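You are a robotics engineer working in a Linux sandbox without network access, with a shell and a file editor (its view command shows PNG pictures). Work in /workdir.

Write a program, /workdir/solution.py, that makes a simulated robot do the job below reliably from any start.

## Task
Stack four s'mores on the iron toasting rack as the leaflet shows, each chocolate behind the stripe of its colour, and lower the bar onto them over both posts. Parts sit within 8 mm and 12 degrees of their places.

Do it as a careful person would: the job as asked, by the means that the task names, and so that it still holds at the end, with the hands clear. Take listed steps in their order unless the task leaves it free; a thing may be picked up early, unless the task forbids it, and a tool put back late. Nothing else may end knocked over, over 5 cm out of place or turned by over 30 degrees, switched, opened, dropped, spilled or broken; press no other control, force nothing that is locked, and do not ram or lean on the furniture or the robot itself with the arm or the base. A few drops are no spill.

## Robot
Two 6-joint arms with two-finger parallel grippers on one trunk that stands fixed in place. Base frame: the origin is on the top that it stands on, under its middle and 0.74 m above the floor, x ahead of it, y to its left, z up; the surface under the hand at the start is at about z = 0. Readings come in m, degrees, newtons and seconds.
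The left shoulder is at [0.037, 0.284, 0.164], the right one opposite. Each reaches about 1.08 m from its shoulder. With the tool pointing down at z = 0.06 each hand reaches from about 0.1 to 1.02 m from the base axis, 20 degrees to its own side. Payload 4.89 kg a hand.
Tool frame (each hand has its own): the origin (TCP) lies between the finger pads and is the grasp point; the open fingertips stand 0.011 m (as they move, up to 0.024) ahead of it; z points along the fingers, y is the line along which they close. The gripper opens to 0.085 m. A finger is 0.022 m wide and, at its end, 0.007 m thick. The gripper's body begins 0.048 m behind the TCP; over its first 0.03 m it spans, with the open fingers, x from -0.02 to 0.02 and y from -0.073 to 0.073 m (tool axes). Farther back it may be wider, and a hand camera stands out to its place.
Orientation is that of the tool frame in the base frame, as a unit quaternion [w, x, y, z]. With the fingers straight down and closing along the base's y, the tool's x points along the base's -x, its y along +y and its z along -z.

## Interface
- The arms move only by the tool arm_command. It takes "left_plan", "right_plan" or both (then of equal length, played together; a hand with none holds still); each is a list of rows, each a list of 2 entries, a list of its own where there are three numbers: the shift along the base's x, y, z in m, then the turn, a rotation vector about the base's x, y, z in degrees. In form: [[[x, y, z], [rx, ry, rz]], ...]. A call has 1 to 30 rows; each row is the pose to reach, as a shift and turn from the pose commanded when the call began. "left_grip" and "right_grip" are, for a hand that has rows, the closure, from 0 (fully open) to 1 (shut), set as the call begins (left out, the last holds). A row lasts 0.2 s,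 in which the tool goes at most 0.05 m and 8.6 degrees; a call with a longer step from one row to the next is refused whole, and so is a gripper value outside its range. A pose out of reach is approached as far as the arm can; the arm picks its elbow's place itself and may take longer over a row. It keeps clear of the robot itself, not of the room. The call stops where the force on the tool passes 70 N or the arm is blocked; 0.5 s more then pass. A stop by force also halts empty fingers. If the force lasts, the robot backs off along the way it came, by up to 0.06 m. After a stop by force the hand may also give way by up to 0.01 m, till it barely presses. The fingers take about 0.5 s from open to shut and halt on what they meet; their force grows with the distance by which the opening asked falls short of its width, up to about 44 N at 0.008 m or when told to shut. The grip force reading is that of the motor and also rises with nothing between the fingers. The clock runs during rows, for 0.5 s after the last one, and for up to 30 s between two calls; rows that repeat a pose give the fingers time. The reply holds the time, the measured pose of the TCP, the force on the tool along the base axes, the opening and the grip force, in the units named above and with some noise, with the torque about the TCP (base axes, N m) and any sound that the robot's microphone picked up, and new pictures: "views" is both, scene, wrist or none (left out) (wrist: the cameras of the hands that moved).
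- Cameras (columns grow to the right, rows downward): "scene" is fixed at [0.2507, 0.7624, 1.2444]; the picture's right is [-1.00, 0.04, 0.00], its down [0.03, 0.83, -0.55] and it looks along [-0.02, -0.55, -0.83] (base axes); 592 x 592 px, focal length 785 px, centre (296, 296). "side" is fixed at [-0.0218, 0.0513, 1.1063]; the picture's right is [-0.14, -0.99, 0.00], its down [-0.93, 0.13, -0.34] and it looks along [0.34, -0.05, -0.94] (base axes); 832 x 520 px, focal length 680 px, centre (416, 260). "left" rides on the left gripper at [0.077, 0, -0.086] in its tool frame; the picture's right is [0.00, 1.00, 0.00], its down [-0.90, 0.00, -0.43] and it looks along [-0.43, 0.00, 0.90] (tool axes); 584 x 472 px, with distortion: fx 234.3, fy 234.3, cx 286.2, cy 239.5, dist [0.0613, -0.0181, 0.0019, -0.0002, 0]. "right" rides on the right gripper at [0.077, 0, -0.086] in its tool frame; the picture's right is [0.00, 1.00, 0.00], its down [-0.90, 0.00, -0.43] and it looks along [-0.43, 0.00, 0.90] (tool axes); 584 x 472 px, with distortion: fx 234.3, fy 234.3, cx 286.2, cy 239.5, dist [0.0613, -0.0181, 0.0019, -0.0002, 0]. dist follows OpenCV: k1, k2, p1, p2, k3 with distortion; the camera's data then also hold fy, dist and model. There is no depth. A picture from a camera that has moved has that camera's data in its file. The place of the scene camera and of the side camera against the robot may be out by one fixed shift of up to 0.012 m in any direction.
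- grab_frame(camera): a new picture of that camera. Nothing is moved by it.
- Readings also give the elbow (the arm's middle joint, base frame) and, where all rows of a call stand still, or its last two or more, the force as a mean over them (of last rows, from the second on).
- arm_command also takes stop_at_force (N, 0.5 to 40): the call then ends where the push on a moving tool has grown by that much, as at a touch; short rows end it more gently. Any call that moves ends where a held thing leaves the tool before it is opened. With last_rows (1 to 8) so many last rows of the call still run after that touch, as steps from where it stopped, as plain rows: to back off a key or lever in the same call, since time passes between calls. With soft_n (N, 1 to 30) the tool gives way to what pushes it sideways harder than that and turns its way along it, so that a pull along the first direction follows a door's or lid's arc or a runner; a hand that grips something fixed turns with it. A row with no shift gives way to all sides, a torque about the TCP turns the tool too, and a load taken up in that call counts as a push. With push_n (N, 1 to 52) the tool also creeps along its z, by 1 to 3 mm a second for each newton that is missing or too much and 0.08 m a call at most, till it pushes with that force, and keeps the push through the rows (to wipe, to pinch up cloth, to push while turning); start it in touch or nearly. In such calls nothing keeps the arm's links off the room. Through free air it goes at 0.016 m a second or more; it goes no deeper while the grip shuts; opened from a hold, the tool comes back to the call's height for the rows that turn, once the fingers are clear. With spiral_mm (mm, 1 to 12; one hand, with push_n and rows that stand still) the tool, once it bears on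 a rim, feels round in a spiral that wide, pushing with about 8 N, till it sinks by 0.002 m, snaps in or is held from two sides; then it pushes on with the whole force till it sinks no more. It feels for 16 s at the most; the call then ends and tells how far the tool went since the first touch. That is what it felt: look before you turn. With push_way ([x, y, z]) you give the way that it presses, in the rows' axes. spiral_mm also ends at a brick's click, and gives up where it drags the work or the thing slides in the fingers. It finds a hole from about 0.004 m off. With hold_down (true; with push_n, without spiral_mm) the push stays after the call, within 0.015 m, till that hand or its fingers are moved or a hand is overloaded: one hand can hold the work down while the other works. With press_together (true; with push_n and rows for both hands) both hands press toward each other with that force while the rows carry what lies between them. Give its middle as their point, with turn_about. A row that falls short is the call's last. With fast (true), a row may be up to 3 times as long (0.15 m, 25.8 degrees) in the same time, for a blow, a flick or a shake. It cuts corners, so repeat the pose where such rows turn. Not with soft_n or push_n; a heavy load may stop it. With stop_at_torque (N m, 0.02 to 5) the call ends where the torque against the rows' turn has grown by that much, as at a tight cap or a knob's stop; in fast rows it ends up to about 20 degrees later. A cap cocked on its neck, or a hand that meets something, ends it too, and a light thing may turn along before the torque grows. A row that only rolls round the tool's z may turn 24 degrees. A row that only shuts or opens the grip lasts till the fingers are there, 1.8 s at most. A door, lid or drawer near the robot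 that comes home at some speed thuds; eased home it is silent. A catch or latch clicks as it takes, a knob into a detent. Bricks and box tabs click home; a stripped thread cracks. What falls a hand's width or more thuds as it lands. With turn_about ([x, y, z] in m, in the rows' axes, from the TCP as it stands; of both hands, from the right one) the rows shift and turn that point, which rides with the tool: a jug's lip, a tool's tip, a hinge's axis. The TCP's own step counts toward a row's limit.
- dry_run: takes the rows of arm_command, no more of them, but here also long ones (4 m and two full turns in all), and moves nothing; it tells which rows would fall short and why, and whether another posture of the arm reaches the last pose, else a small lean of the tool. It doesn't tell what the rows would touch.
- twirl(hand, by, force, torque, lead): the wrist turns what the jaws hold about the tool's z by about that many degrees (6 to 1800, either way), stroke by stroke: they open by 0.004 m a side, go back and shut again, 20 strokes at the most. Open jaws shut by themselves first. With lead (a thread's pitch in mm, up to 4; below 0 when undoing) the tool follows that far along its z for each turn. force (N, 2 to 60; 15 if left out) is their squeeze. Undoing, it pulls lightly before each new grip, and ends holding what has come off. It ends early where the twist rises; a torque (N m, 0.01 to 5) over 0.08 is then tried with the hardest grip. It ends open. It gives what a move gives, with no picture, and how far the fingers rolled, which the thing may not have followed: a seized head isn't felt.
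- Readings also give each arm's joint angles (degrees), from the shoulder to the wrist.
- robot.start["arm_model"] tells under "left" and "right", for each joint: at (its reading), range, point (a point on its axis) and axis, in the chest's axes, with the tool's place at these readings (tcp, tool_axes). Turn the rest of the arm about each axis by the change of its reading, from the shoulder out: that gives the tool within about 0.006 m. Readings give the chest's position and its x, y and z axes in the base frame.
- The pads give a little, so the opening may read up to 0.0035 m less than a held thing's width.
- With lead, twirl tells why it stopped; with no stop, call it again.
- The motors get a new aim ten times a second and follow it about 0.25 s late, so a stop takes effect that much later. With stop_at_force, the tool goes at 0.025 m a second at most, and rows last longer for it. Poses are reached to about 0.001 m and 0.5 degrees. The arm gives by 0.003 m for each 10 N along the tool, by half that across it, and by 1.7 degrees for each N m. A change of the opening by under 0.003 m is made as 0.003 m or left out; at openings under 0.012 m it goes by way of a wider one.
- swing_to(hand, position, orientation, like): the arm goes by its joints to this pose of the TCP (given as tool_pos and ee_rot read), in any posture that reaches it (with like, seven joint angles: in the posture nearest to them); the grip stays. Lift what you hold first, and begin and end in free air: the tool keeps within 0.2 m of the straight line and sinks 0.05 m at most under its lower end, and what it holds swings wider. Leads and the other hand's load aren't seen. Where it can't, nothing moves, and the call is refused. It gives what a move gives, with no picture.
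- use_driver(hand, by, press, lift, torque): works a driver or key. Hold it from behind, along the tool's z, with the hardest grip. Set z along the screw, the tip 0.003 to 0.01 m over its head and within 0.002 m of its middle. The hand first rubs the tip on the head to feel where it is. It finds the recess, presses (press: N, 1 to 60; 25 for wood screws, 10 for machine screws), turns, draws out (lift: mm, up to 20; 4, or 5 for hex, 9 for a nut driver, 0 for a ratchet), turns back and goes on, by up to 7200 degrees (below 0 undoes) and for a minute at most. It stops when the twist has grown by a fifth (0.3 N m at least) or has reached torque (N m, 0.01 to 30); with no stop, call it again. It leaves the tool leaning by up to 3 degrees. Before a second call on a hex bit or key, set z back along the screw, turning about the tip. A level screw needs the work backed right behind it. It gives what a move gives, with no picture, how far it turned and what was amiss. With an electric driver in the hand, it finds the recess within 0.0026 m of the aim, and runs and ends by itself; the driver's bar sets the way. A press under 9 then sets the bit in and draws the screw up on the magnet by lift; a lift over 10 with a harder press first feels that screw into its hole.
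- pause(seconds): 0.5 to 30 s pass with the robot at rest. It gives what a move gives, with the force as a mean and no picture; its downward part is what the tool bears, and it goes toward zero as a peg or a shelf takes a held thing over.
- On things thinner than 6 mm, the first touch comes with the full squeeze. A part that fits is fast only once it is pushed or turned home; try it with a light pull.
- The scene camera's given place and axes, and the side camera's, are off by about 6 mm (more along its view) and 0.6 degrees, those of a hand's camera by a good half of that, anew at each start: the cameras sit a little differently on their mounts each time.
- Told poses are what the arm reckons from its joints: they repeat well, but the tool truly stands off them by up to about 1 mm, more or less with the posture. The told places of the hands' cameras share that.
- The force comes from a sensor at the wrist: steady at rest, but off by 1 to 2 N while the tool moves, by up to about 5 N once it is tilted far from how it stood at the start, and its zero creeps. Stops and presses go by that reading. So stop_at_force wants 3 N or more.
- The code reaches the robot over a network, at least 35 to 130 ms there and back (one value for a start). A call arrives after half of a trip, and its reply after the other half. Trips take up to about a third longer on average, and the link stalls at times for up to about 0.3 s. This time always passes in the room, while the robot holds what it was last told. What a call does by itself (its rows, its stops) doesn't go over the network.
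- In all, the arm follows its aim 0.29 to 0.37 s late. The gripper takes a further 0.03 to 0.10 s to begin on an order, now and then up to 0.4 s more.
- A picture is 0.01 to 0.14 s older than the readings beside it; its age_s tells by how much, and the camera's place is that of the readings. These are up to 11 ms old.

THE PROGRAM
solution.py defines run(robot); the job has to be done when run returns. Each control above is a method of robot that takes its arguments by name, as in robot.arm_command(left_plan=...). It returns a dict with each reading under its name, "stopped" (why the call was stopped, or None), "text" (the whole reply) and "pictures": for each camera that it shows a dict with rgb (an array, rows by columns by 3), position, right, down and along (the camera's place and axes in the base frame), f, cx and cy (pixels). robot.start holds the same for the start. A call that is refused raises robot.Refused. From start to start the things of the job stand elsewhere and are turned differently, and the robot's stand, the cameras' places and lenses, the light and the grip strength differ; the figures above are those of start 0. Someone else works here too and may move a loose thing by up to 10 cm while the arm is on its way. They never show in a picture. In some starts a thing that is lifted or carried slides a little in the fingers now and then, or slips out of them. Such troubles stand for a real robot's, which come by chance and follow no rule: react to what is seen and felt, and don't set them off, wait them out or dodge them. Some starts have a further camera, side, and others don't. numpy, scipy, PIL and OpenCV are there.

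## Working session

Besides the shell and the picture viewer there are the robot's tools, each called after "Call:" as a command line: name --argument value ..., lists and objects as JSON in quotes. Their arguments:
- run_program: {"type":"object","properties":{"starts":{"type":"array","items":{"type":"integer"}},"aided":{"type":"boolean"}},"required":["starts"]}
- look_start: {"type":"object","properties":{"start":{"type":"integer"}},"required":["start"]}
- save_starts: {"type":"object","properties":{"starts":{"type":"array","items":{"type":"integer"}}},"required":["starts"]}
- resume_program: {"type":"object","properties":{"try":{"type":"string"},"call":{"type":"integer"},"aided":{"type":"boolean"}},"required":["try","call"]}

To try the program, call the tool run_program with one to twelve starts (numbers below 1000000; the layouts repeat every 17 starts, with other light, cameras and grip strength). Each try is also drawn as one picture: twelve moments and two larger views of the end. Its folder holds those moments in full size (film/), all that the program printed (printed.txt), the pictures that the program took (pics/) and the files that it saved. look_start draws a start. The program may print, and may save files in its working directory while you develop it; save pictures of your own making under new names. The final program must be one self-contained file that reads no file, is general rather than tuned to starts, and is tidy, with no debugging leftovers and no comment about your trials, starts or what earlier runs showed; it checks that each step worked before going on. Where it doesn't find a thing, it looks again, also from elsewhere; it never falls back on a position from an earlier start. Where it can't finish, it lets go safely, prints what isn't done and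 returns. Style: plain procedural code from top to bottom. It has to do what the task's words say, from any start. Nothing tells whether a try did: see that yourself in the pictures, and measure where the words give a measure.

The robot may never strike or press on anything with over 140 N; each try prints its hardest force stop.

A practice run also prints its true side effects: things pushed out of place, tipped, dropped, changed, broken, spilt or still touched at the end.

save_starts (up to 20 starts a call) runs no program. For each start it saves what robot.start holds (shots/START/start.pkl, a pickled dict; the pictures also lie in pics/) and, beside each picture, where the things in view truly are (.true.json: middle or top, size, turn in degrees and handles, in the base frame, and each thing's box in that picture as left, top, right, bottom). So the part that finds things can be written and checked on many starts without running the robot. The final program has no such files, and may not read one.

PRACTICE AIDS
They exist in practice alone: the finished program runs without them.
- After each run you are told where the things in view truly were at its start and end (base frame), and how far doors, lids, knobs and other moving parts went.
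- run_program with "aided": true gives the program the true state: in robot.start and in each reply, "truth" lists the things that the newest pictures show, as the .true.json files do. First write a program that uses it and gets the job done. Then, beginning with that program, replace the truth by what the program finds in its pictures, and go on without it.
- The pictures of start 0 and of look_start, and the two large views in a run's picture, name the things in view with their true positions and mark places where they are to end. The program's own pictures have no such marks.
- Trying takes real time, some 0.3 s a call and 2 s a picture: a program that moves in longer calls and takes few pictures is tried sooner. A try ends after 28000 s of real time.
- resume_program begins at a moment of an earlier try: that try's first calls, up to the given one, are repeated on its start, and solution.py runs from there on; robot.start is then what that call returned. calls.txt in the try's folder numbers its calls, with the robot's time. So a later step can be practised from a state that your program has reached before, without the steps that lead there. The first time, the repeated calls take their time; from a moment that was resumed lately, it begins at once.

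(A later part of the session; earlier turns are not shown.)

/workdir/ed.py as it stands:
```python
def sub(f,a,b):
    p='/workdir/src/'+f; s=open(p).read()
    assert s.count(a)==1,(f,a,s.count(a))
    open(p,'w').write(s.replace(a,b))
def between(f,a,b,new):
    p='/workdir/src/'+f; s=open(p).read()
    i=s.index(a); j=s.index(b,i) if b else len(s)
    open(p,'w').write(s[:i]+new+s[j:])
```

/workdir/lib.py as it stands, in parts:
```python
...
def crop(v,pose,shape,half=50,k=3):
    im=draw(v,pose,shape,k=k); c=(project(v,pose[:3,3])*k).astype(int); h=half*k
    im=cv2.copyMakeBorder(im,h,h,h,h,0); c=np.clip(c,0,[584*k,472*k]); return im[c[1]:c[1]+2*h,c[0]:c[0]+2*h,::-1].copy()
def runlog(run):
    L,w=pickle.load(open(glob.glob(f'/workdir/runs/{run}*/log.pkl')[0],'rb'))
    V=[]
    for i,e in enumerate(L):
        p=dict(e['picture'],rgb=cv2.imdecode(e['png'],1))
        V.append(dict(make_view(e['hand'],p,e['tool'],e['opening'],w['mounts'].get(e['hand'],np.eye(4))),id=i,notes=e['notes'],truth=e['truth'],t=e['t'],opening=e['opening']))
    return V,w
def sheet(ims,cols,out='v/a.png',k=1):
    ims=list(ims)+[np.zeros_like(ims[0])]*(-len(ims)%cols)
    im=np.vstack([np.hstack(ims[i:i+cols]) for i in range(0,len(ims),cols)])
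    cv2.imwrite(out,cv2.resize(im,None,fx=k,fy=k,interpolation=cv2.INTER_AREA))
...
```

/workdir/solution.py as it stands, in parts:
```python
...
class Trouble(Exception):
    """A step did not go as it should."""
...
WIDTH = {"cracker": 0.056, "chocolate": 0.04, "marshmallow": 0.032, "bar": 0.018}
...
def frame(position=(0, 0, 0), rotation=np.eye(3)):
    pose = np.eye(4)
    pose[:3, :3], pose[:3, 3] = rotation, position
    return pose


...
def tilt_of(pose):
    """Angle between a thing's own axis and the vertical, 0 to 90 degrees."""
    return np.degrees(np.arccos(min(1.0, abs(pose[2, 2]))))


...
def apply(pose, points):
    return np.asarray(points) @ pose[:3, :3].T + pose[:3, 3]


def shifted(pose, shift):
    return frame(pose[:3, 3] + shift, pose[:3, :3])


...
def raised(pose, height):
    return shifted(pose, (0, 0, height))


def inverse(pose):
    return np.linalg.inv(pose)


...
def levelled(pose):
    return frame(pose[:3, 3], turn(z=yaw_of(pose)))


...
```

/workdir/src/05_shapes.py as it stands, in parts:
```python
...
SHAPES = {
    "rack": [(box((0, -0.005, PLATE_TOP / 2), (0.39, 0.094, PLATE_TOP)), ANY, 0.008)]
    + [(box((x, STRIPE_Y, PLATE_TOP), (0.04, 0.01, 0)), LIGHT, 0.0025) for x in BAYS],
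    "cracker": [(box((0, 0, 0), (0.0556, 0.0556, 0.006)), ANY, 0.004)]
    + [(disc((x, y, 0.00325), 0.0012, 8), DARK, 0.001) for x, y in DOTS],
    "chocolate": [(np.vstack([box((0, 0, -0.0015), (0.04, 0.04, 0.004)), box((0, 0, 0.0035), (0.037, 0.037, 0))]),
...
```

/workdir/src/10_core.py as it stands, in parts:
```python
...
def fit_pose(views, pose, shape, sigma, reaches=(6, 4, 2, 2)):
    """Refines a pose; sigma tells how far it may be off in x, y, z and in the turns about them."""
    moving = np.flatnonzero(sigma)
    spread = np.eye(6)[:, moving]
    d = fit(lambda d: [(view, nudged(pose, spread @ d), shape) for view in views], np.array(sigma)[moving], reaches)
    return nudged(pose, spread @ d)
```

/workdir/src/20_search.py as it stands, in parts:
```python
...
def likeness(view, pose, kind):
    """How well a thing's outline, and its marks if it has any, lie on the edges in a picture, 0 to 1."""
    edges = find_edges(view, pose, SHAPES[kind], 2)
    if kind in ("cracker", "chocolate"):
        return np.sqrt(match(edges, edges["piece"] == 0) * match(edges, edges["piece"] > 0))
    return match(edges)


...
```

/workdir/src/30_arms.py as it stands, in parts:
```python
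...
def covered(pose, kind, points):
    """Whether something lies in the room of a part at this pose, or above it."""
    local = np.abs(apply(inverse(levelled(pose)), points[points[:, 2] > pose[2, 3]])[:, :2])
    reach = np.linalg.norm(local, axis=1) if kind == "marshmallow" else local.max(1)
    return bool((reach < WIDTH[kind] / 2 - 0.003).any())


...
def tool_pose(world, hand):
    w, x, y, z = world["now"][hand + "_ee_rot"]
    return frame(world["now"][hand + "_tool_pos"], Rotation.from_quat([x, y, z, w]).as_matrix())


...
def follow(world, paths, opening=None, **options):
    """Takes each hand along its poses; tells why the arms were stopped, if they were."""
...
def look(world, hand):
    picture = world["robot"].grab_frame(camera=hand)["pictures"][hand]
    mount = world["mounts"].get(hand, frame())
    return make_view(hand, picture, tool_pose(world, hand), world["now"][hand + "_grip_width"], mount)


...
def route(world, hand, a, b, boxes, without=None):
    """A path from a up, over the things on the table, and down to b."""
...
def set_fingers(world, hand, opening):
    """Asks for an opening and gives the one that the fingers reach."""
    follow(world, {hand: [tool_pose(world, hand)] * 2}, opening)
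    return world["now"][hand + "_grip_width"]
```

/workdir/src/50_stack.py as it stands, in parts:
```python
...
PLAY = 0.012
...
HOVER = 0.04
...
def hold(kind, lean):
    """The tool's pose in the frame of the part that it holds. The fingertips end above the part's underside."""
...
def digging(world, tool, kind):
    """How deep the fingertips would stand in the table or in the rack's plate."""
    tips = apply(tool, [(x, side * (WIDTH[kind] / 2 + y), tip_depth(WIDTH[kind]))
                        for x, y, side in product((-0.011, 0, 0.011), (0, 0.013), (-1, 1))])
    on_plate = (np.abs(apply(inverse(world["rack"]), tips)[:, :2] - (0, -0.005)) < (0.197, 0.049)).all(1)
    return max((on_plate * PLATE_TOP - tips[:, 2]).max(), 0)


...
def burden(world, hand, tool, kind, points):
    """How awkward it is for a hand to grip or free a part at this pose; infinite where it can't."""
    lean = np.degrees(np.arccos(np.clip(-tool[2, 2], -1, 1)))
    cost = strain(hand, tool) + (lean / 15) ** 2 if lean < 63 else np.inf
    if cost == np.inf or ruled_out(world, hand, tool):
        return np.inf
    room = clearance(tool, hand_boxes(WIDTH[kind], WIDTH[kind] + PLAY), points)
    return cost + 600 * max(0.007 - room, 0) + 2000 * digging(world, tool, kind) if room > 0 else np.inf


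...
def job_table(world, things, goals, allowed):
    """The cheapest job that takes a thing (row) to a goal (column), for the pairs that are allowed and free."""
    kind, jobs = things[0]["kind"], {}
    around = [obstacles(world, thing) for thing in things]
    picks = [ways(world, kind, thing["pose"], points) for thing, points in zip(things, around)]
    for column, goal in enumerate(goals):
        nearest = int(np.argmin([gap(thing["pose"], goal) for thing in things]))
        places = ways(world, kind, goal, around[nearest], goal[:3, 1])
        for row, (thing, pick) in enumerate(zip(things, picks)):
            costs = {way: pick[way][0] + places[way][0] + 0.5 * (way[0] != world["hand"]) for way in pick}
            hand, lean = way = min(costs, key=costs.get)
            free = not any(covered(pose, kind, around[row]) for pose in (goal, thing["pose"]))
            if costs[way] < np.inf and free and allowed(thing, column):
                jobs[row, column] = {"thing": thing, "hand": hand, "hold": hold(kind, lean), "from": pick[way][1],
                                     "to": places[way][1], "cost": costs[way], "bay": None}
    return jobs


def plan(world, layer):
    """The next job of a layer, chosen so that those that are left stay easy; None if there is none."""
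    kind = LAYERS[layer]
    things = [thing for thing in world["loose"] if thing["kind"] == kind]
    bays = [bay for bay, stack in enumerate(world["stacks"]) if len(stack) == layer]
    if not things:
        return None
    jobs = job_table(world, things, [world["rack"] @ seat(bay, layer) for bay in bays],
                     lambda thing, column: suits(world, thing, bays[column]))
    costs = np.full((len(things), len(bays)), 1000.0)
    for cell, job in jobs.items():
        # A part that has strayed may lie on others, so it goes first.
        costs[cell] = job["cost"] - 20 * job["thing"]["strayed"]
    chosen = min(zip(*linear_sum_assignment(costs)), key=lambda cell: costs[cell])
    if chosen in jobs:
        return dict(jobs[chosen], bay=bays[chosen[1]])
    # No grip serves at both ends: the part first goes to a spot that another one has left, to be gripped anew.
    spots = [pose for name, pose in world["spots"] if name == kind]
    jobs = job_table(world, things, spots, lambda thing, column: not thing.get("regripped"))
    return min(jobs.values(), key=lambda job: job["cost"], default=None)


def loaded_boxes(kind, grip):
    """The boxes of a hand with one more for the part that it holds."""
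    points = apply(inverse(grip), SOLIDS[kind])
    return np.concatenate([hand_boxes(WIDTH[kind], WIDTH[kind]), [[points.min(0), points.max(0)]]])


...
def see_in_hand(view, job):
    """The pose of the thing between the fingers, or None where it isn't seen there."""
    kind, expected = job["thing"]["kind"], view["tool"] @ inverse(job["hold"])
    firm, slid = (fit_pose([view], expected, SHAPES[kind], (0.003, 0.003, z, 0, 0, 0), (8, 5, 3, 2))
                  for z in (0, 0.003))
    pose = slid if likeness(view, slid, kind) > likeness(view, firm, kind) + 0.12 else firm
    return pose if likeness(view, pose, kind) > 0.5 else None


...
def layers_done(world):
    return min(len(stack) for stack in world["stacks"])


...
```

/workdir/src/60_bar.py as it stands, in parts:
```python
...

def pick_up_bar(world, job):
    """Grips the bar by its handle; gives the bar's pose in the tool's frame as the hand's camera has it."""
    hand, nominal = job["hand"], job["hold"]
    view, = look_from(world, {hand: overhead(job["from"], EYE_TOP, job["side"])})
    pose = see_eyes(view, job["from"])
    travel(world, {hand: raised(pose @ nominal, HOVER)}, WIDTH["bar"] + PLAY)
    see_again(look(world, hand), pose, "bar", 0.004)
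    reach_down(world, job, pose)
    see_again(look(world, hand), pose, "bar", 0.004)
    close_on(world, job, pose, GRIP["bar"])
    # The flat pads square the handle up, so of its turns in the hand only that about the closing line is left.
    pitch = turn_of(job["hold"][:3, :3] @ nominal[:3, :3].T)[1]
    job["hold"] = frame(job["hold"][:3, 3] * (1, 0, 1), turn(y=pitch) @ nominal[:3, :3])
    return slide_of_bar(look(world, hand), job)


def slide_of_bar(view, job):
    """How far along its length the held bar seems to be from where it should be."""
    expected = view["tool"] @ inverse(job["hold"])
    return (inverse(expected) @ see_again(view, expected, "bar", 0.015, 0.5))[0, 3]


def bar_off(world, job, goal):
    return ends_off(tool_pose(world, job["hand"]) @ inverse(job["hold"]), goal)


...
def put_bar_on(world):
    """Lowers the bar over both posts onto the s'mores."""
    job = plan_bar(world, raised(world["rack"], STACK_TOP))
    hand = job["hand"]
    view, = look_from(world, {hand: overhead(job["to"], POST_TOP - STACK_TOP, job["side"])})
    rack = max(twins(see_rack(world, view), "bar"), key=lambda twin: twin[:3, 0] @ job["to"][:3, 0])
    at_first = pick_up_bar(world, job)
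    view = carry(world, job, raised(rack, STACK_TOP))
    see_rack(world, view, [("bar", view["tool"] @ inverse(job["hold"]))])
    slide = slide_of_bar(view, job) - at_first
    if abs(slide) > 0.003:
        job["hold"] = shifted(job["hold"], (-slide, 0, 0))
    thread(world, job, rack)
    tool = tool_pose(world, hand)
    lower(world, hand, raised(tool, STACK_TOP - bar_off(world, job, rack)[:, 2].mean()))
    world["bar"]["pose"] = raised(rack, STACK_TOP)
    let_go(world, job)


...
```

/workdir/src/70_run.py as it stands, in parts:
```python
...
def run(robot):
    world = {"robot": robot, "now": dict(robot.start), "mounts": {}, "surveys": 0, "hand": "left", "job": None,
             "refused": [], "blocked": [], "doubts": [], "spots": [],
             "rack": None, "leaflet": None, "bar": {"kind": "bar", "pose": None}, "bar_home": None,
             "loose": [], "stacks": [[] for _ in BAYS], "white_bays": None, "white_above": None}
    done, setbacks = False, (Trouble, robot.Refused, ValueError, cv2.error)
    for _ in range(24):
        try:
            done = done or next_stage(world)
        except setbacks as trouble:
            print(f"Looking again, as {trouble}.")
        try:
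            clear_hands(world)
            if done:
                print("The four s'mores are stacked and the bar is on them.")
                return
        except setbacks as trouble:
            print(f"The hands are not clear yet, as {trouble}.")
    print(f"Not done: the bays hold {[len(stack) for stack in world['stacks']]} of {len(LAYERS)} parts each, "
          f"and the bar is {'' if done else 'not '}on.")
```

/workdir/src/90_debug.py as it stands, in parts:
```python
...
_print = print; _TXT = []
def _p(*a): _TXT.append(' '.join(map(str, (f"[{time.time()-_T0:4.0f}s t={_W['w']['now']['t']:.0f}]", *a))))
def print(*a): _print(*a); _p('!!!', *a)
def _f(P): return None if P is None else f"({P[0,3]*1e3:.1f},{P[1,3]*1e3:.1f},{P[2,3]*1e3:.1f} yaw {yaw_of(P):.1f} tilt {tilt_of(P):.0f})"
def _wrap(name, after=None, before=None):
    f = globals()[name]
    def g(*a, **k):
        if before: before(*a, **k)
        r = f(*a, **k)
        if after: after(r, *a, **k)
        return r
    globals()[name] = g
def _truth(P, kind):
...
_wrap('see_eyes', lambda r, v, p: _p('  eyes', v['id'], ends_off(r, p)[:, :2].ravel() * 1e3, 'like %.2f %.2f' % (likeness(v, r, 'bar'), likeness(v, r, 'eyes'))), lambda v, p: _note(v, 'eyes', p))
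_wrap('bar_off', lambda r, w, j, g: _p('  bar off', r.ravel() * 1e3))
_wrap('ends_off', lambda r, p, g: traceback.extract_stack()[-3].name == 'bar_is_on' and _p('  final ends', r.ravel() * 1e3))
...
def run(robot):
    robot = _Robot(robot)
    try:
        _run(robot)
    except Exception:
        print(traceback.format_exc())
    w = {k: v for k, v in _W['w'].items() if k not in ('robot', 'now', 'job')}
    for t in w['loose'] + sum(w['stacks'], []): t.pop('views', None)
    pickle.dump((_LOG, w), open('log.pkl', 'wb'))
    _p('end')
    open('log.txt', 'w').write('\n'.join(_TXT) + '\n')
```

```bash
cd /workdir && python3 - <<'E'
import glob,re
import numpy as np
for f in sorted(glob.glob('runs/0[01][0-9]*/log.txt')):
    n=0; out=[]
    for l in open(f):
        if 'JOB' in l: job=l.split('JOB')[1].split('(')[0]; n+=1
        if 'in hand' in l:
            m=re.findall(r'\[([-\d. ]+)\]',l[20:])
            v=[np.array(x.split(),float) for x in m]
            if ('NONE' in l) or np.abs(v[0]).max()>2 or (len(v)>1 and 2.5<np.abs(v[1]).max()<15): out.append(job+l[18:].strip()[:130])
        if 'left the tool' in l and '!!!' in l: out.append(job+'SLIP '+re.search(r'row \d+',l).group(0))
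        if 'not where' in l: out.append(job+'MOVED?')
    if out and f>'runs/009': print(f,n,*out,sep='\n    ')
E
```

```text
runs/015_start70/log.txt
    23
     right cracker SLIP row 14
runs/015_start82/log.txt
    17
     left marshmallow hand 68 [1.5 2.1 0. ] tilt 0.2 like 0.82 grip 1.4  TRUTH-est [-2.3 -2.2 -0. ] yaw 14.3 tilt 0
     left bar hand 115 [ 2.9  1.4 -5.5] tilt 0.2 like 0.77 grip 29.8
runs/017_start41/log.txt
    18
     right cracker hand 32 [-0.7  0.3  3.2] tilt 0.4 like 0.89 grip 8.1  TRUTH-est [1.9 0.9 2.1] yaw 0.3 tilt 2
     right marshmallow SLIP row 10
     right marshmallow hand NONE 84 like 0.00  TRUTH-est [ 51.5 -42.3 -97.7] yaw 37.7 tilt 180
runs/017_start70/log.txt
    18
     left marshmallow MOVED?
runs/017_start75/log.txt
    17
     right marshmallow hand 76 [-1.9  0.2  6.7] tilt 0.2 like 0.96 grip 1.2  TRUTH-est [ 4.4 -2.7  1.1] yaw -14.7 tilt 4
runs/017_start85/log.txt
    18
     right cracker hand 20 [-0.8  0.6  4.2] tilt 0.1 like 0.95 grip 3.8  TRUTH-est [-0.4  0.5  0.6] yaw -0.1 tilt 0
     right cracker hand 28 [-0.7 -0.2  2.8] tilt 0.3 like 0.94 grip 4.4  TRUTH-est [0.  0.4 0.4] yaw 0.2 tilt 0
     right chocolate SLIP row 21
     left cracker hand 106 [-0.   0.9 -0. ] tilt 0.1 like 0.82 grip 4.4  TRUTH-est [-0.9  0.2  2.9] yaw 0.2 tilt 0
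runs/017_start89/log.txt
    17
     left chocolate hand 48 [-2.4 -1.1 -0. ] tilt 0.2 like 0.69 grip 8.7  TRUTH-est [0.4 1.7 0.3] yaw 0.3 tilt 0
runs/018_start101/log.txt
    19
     right chocolate hand 48 [-2.2  0.4  4.7] tilt 0.2 like 0.76 grip 8.3  TRUTH-est [ 0.5 -2.4  2.1] yaw 0.4 tilt 0
     right chocolate SLIP row 26
     right marshmallow hand 74 [-0.9 -0.4  2.4] tilt 0.2 like 0.88 grip 1.3  TRUTH-est [-0.2 -1.3  1.5] yaw 29.7 tilt 1
     left bar SLIP row 5
runs/018_start90/log.txt
    17
     left marshmallow hand 64 [-1.9 -0.8  2.1] tilt 0.2 like 0.90 grip 0.8  TRUTH-est [0.7 0.3 0. ] yaw -39.6 tilt 0
runs/018_start92/log.txt
    21
     right cracker SLIP row 14
     right cracker hand 26 [ 0.6  0.1 -2.2] tilt 0.2 like 0.97 grip 7.4  TRUTH-est [ 0.1 -1.1 -0.3] yaw -0.5 tilt 0
     right cracker hand 38 [-1.2  0.1  3. ] tilt 0.4 like 0.90 grip 5.9  TRUTH-est [ 2.6 -0.8  1.7] yaw 0.2 tilt 2
     right marshmallow SLIP row 8
     right marshmallow SLIP row 17
     right marshmallow hand NONE 96 like 0.20  TRUTH-est [-15.7 109.7 -69. ] yaw 33.5 tilt 90
     right marshmallow hand 107 [-4.   1.2  9.1] tilt 0.4 like 0.88 grip 1.6  TRUTH-est [ 3.7  2.6 10.9] yaw -11.7 tilt 179
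runs/018_start93/log.txt
    17
     right cracker hand 16 [-2.1  1.3  1.7] tilt 0.2 like 0.95 grip 4.7  TRUTH-est [1.5 0.4 1.9] yaw 0.4 tilt 0
     right cracker hand 24 [-2.5 -0.4  1.9] tilt 0.1 like 0.89 grip 6.8  TRUTH-est [1.3 0.3 2.1] yaw -1.0 tilt 0
     right cracker hand 28 [-2.5 -0.6  1.9] tilt 0.3 like 0.95 grip 6.3  TRUTH-est [1.  0.  1.7] yaw 0.2 tilt 0
runs/018_start96/log.txt
    19
     right chocolate SLIP row 10
     right chocolate hand NONE 58 like 0.43  TRUTH-est [ 0.8  0.8 -3.2] yaw 0.4 tilt 1
runs/018_start97/log.txt
    8
     right cracker SLIP row 28
     right cracker SLIP row 27
```

```bash
cd /workdir && grep -A5 -B6 "in hand 107" runs/018_start92/log.txt | cut -c1-200; grep -A4 -B6 "in hand 76" runs/017_start75/log.txt | cut -c1-200; cat > /tmp/a.py <<'E'
from lib import *
ims=[]
for run,i in (('018_start92',107),('017_start75',76),('018_start96',58),('018_start101',48)):
    V,w=runlog(run); v=V[i]
    _,kind,e=[n for n in v['notes'] if n[0]=='hand'][0]
    firm, slid = (fit_pose([v], e, SHAPES[kind], (0.003, 0.003, z, 0, 0, 0), (8, 5, 3, 2)) for z in (0, 0.003))
    for p in (e,firm,slid):
        print(run,(p[:3,3]-e[:3,3])*1e3,round(likeness(v,p,kind),2)); ims.append(crop(v,p,SHAPES[kind],70,2))
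sheet(ims,6)
E
python3 - < /tmp/a.py
```

```text
[1298s t=761]   soft 29.3
[1299s t=761]   see 105 [0.5 0.3 0. ] yaw 1.5 like 0.89  TRUTH-est [-0.5 -0.6  0.5] yaw -0.0 tilt 90
[1299s t=761]   see 105 [0.1 0.1 0. ] yaw 0.9 like 0.96  TRUTH-est [-0.3 -0.5  0.1] yaw 0.0 tilt 90
[1303s t=767]   lowered: left 0.3  off [-0.3 -0.   0.3] F [0.3, 0.3, -3.1] T [0.04, -0.19, 0.01]
[1304s t=767]   see 106 [1.7 0.6 0. ] yaw 1.4 like 0.88  TRUTH-est [-2.  -1.2  0.1] yaw -1.4 tilt 90
[1305s t=768]   gripped 29.3 0.0296 1.0 F [0.4, 0.3, -3.1]
[1312s t=776]   in hand 107 [-4.   1.2  9.1] tilt 0.4 like 0.88 grip 1.6  TRUTH-est [ 3.7  2.6 10.9] yaw -11.7 tilt 179
[1312s t=776]   rack [0.3 0.  0. ] 0.03 like 0.96
[1318s t=782]   lowered: left 0.6  off [ 0.1 -0.   0.6] F [0.3, 1.5, 1.8] T [0.04, -0.13, 0.05]
[1321s t=785]   see 108 [4.7 2.  0. ] yaw 0.0 like 0.97  TRUTH-est [-1.2 -0.8  0.5] yaw -11.7 tilt 180
[1322s t=785] JOB right marshmallow (160.2,21.8,34.5 yaw 48.7 tilt 0) -> bay 2 (155.2,19.8,34.5 yaw 48.5 tilt 0) lean 0
[1329s t=798]   soft 29.7
[1240s t=611]   soft 29.0
[1241s t=611]   see 74 [ 2.3 -0.   0. ] yaw 1.4 like 0.85  TRUTH-est [-2.9  1.3 -0.8] yaw -0.8 tilt 90
[1242s t=611]   see 74 [-0.2  0.1  0. ] yaw 0.0 like 0.73  TRUTH-est [-0.2  1.1 -0.7] yaw 0.6 tilt 90
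[1249s t=617]   lowered: left -0.1  off [ 0.3 -0.1 -0.1] F [0.0, 1.3, -1.3] T [-0.22, 0.14, 0.12]
[1250s t=617]   see 75 [2.6 0.1 0. ] yaw 0.6 like 0.73  TRUTH-est [-2.8  1.  -0.7] yaw -0.1 tilt 90
[1253s t=619]   gripped 29.0 0.0297 1.3 F [-0.1, 1.4, -1.1]
[1274s t=628]   in hand 76 [-1.9  0.2  6.7] tilt 0.2 like 0.96 grip 1.2  TRUTH-est [ 4.4 -2.7  1.1] yaw -14.7 tilt 4
[1274s t=628]   rack [-0.5 -0.1  0. ] -0.06 like 0.87
[1286s t=634]   lowered: left 0.5 stopped in row 26 (right hand): the held thing left the tool off [0.3 0.1 0.5] F [-1.2, 3.2, -0.2] T [-0.35, -0.01, 0.14]
[1293s t=638]   see 77 [ 4.8 -4.3  0. ] yaw 0.0 like 0.88  TRUTH-est [-0.7  1.5  0.5] yaw -12.7 tilt 0
[1296s t=638] JOB right marshmallow (143.7,-63.5,34.5 yaw 168.7 tilt 0) -> bay 1 (139.4,-59.2,34.5 yaw 168.5 tilt 0) lean 12
018_start92 [0. 0. 0.] 0.64
018_start92 [ 0.63 -1.58  0.  ] 0.66
018_start92 [-3.47 -2.45 -9.12] 0.88
017_start75 [0. 0. 0.] 0.24
017_start75 [ 2.23 -2.35  0.  ] 0.57
017_start75 [-4.51  3.68 -3.87] 0.96
018_start96 [0. 0. 0.] 0.43
018_start96 [-0.77 -1.56  0.  ] 0.49
018_start96 [-1.2   0.62 -4.55] 0.54
018_start101 [0. 0. 0.] 0.5
018_start101 [ 0.72 -1.93  0.  ] 0.6
018_start101 [-0.51  2.19 -4.69] 0.76
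```

View /workdir/v/a.png

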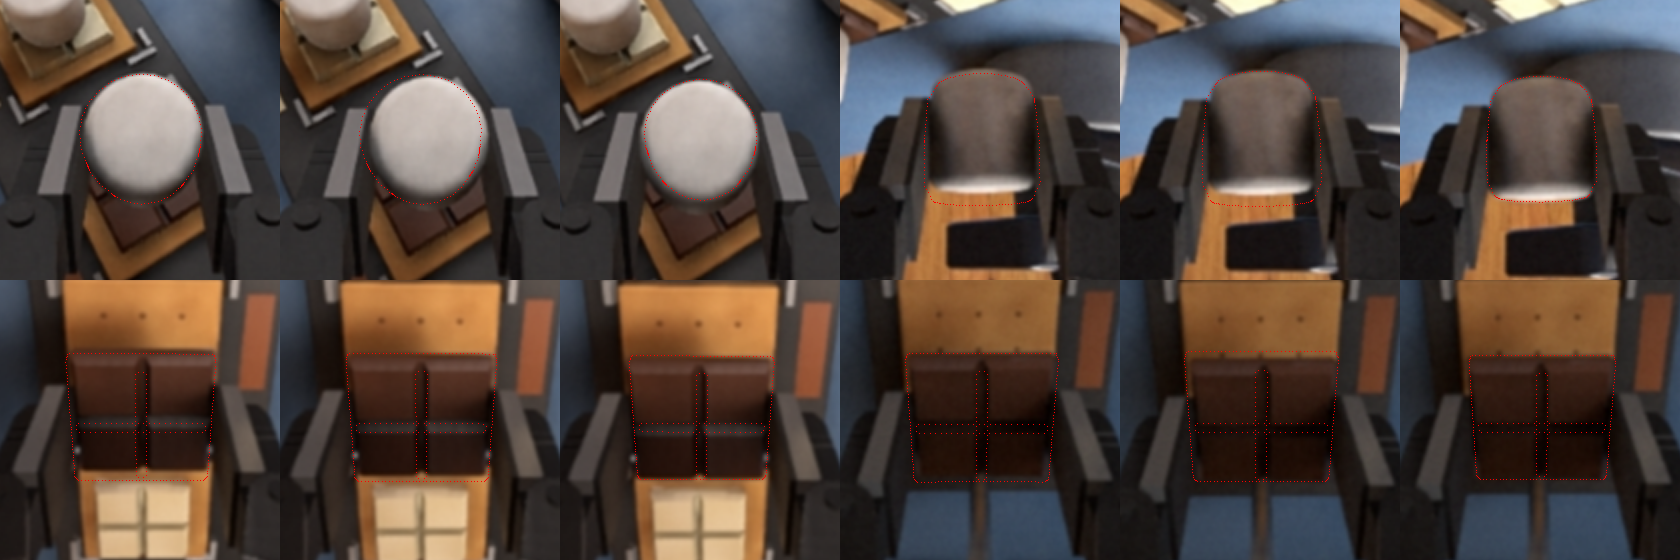

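```bash
cd /workdir && python3 - <<'E'
from ed import *
sub('50_stack.py','''    pose = slid if likeness(view, slid, kind) > likeness(view, firm, kind) + 0.12 else firm
    return pose if likeness(view, pose, kind) > 0.5 else None
''','''    as_firm, as_slid = likeness(view, firm, kind), likeness(view, slid, kind)
    if max(as_firm, as_slid) < 0.5:
        return None
    if kind == "marshmallow":
        # Squeezed, its outline tells its place less well than the grip does.
        return expected
    return slid if as_slid > as_firm + 0.12 else firm
''')
sub('30_arms.py','''    """Whether something lies in the room of a part at this pose, or above it."""
    local = np.abs(apply(inverse(levelled(pose)), points[points[:, 2] > pose[2, 3]])[:, :2])
    reach = np.linalg.norm(local, axis=1) if kind == "marshmallow" else local.max(1)
    return bool((reach < WIDTH[kind] / 2 - 0.003).any())
''','''    """Whether something lies in the upper half of a part at this pose, or above it."""
    local = apply(inverse(frame(pose[:3, 3]) if kind == "marshmallow" else pose), points)
    reach = np.linalg.norm(local[local[:, 2] > 0, :2], 2 if kind == "marshmallow" else np.inf, axis=1)
    return bool((reach < WIDTH[kind] / 2 - 0.003).any())
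''')
sub('50_stack.py','''            free = not any(covered(pose, kind, around[row]) for pose in (goal, thing["pose"]))
            if costs[way] < np.inf and free and allowed(thing, column):
                jobs[row, column] = {"thing": thing, "hand": hand, "hold": hold(kind, lean), "from": pick[way][1],
                                     "to": places[way][1], "cost": costs[way], "bay": None}
''','''            cost = costs[way] + 100 * covered(thing["pose"], kind, around[row])
            if cost < np.inf and allowed(thing, column) and not covered(goal, kind, around[row]):
                jobs[row, column] = {"thing": thing, "hand": hand, "hold": hold(kind, lean), "from": pick[way][1],
                                     "to": places[way][1], "cost": cost, "bay": None}
''')
sub('50_stack.py','''    jobs = job_table(world, things, spots, lambda thing, column: not thing.get("regripped"))
''','''    jobs = job_table(world, things, spots,
                     lambda thing, column: (thing["strayed"] or tilt_of(thing["pose"]) > 1) and not thing.get("regripped"))
''')
sub('50_stack.py','''2000 * digging(world, tool, kind) if room > 0 else np.inf''','''2000 * digging(world, tool, kind) if room > -0.0015 else np.inf''')
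sub('50_stack.py','''    return cost + 600 * max(0.007 - room, 0) + 2000 * digging(world, tool, kind) if room > -0.0015 else np.inf''',
'''    cost += 600 * max(0.007 - room, 0) + 30 * (room < 0) + 2000 * digging(world, tool, kind)
    return cost if room > -0.0015 else np.inf''')
sub('60_bar.py','''    """Grips the bar by its handle; gives the bar's pose in the tool's frame as the hand's camera has it."""''','''    """Grips the bar by its handle."""''')
between('60_bar.py','''    return slide_of_bar(look(world, hand), job)''','''def bar_off(''','\n\n')
sub('60_bar.py','''    at_first = pick_up_bar(world, job)''','''    pick_up_bar(world, job)''')
sub('60_bar.py','''    slide = slide_of_bar(view, job) - at_first
    if abs(slide) > 0.003:
        job["hold"] = shifted(job["hold"], (-slide, 0, 0))
''','')
sub('70_run.py','range(24)','range(30)')
sub('90_debug.py','''_wrap('bar_off', lambda r, w, j, g: _p('  bar off', r.ravel() * 1e3))''','''_wrap('bar_off', lambda r, w, j, g: (_W.get('off') != str(r)) and (_W.update(off=str(r)) or _p('  bar off', r.ravel() * 1e3)))''')
sub('90_debug.py','''def print(*a): _print(*a); _p('!!!', *a)''','''class _Stuck(BaseException): pass
def print(*a):
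    if 'injected' not in a[0]: _print(*a)
    _p('!!!', *a)
    _W['same'] = _W.get('same', 0) + 1 if a == _W.get('said') and 'injected' not in a[0] and 'left the tool' not in a[0] else 0
    _W['said'] = a
    if _W['same'] >= 3: raise _Stuck()''')
sub('90_debug.py','''    except Exception:
        print(traceback.format_exc())''','''    except _Stuck:
        _print('STUCK', [len(s) for s in _W['w']['stacks']])
    except Exception:
        print(traceback.format_exc())''')
sub('90_debug.py','''        if before: before(*a, **k)
        r = f(*a, **k)
''','''        if before: before(*a, **k)
        try: r = f(*a, **k)
        except (ValueError, cv2.error):
            _p('CRASH', traceback.format_exc()); raise
''')
E
cat > exp/inject.py <<'E'

_DROP = {'cracker': 0.3, 'chocolate': 0.35, 'marshmallow': 0.4, 'bar': 0.5}
_carry = carry
def carry(world, job, goal):
    rng = _W.setdefault('rng', np.random.default_rng(int(abs(world['robot'].start['right_tool_pos'][0]) * 1e5) + int(world['robot'].start['pictures']['left']['rgb'].sum()) + _SEED))
    hand, thing = job['hand'], job['thing']
    n = _W.setdefault('drops', {}); key = (thing['kind'], layers_done(world))
    if rng.random() > _DROP[thing['kind']] or n.get(key, 0) >= 2: return _carry(world, job, goal)
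    n[key] = n.get(key, 0) + 1
    path = route(world, hand, tool_pose(world, hand), raised(goal @ job["hold"], HOVER), loaded_boxes(thing["kind"], job["hold"]), thing)
    if not path: return _carry(world, job, goal)
    k = int(rng.integers(4, len(path)))
    follow(world, {hand: path[:k]})
    follow(world, {hand: (path[k:] + path[-1:] * 3)[:3]}, WIDTH[thing['kind']] + 0.007)
    _p('INJECT', thing['kind'], k, len(path), _f(tool_pose(world, hand)))
    set_fingers(world, hand, WIDTH[thing['kind']] + PLAY)
    raise Trouble('injected drop')
_SEED = 1
E
./build.sh && cat exp/inject.py >> solution.py && sed -n '/def pick_up_bar/,/def thread/p' src/60_bar.py
```

```text
1506 solution.py
def pick_up_bar(world, job):
    """Grips the bar by its handle."""
    hand, nominal = job["hand"], job["hold"]
    view, = look_from(world, {hand: overhead(job["from"], EYE_TOP, job["side"])})
    pose = see_eyes(view, job["from"])
    travel(world, {hand: raised(pose @ nominal, HOVER)}, WIDTH["bar"] + PLAY)
    see_again(look(world, hand), pose, "bar", 0.004)
    reach_down(world, job, pose)
    see_again(look(world, hand), pose, "bar", 0.004)
    close_on(world, job, pose, GRIP["bar"])
    # The flat pads square the handle up, so of its turns in the hand only that about the closing line is left.
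    pitch = turn_of(job["hold"][:3, :3] @ nominal[:3, :3].T)[1]
    job["hold"] = frame(job["hold"][:3, 3] * (1, 0, 1), turn(y=pitch) @ nominal[:3, :3])


def bar_off(world, job, goal):
    return ends_off(tool_pose(world, job["hand"]) @ inverse(job["hold"]), goal)


def thread(world, job, rack):
```

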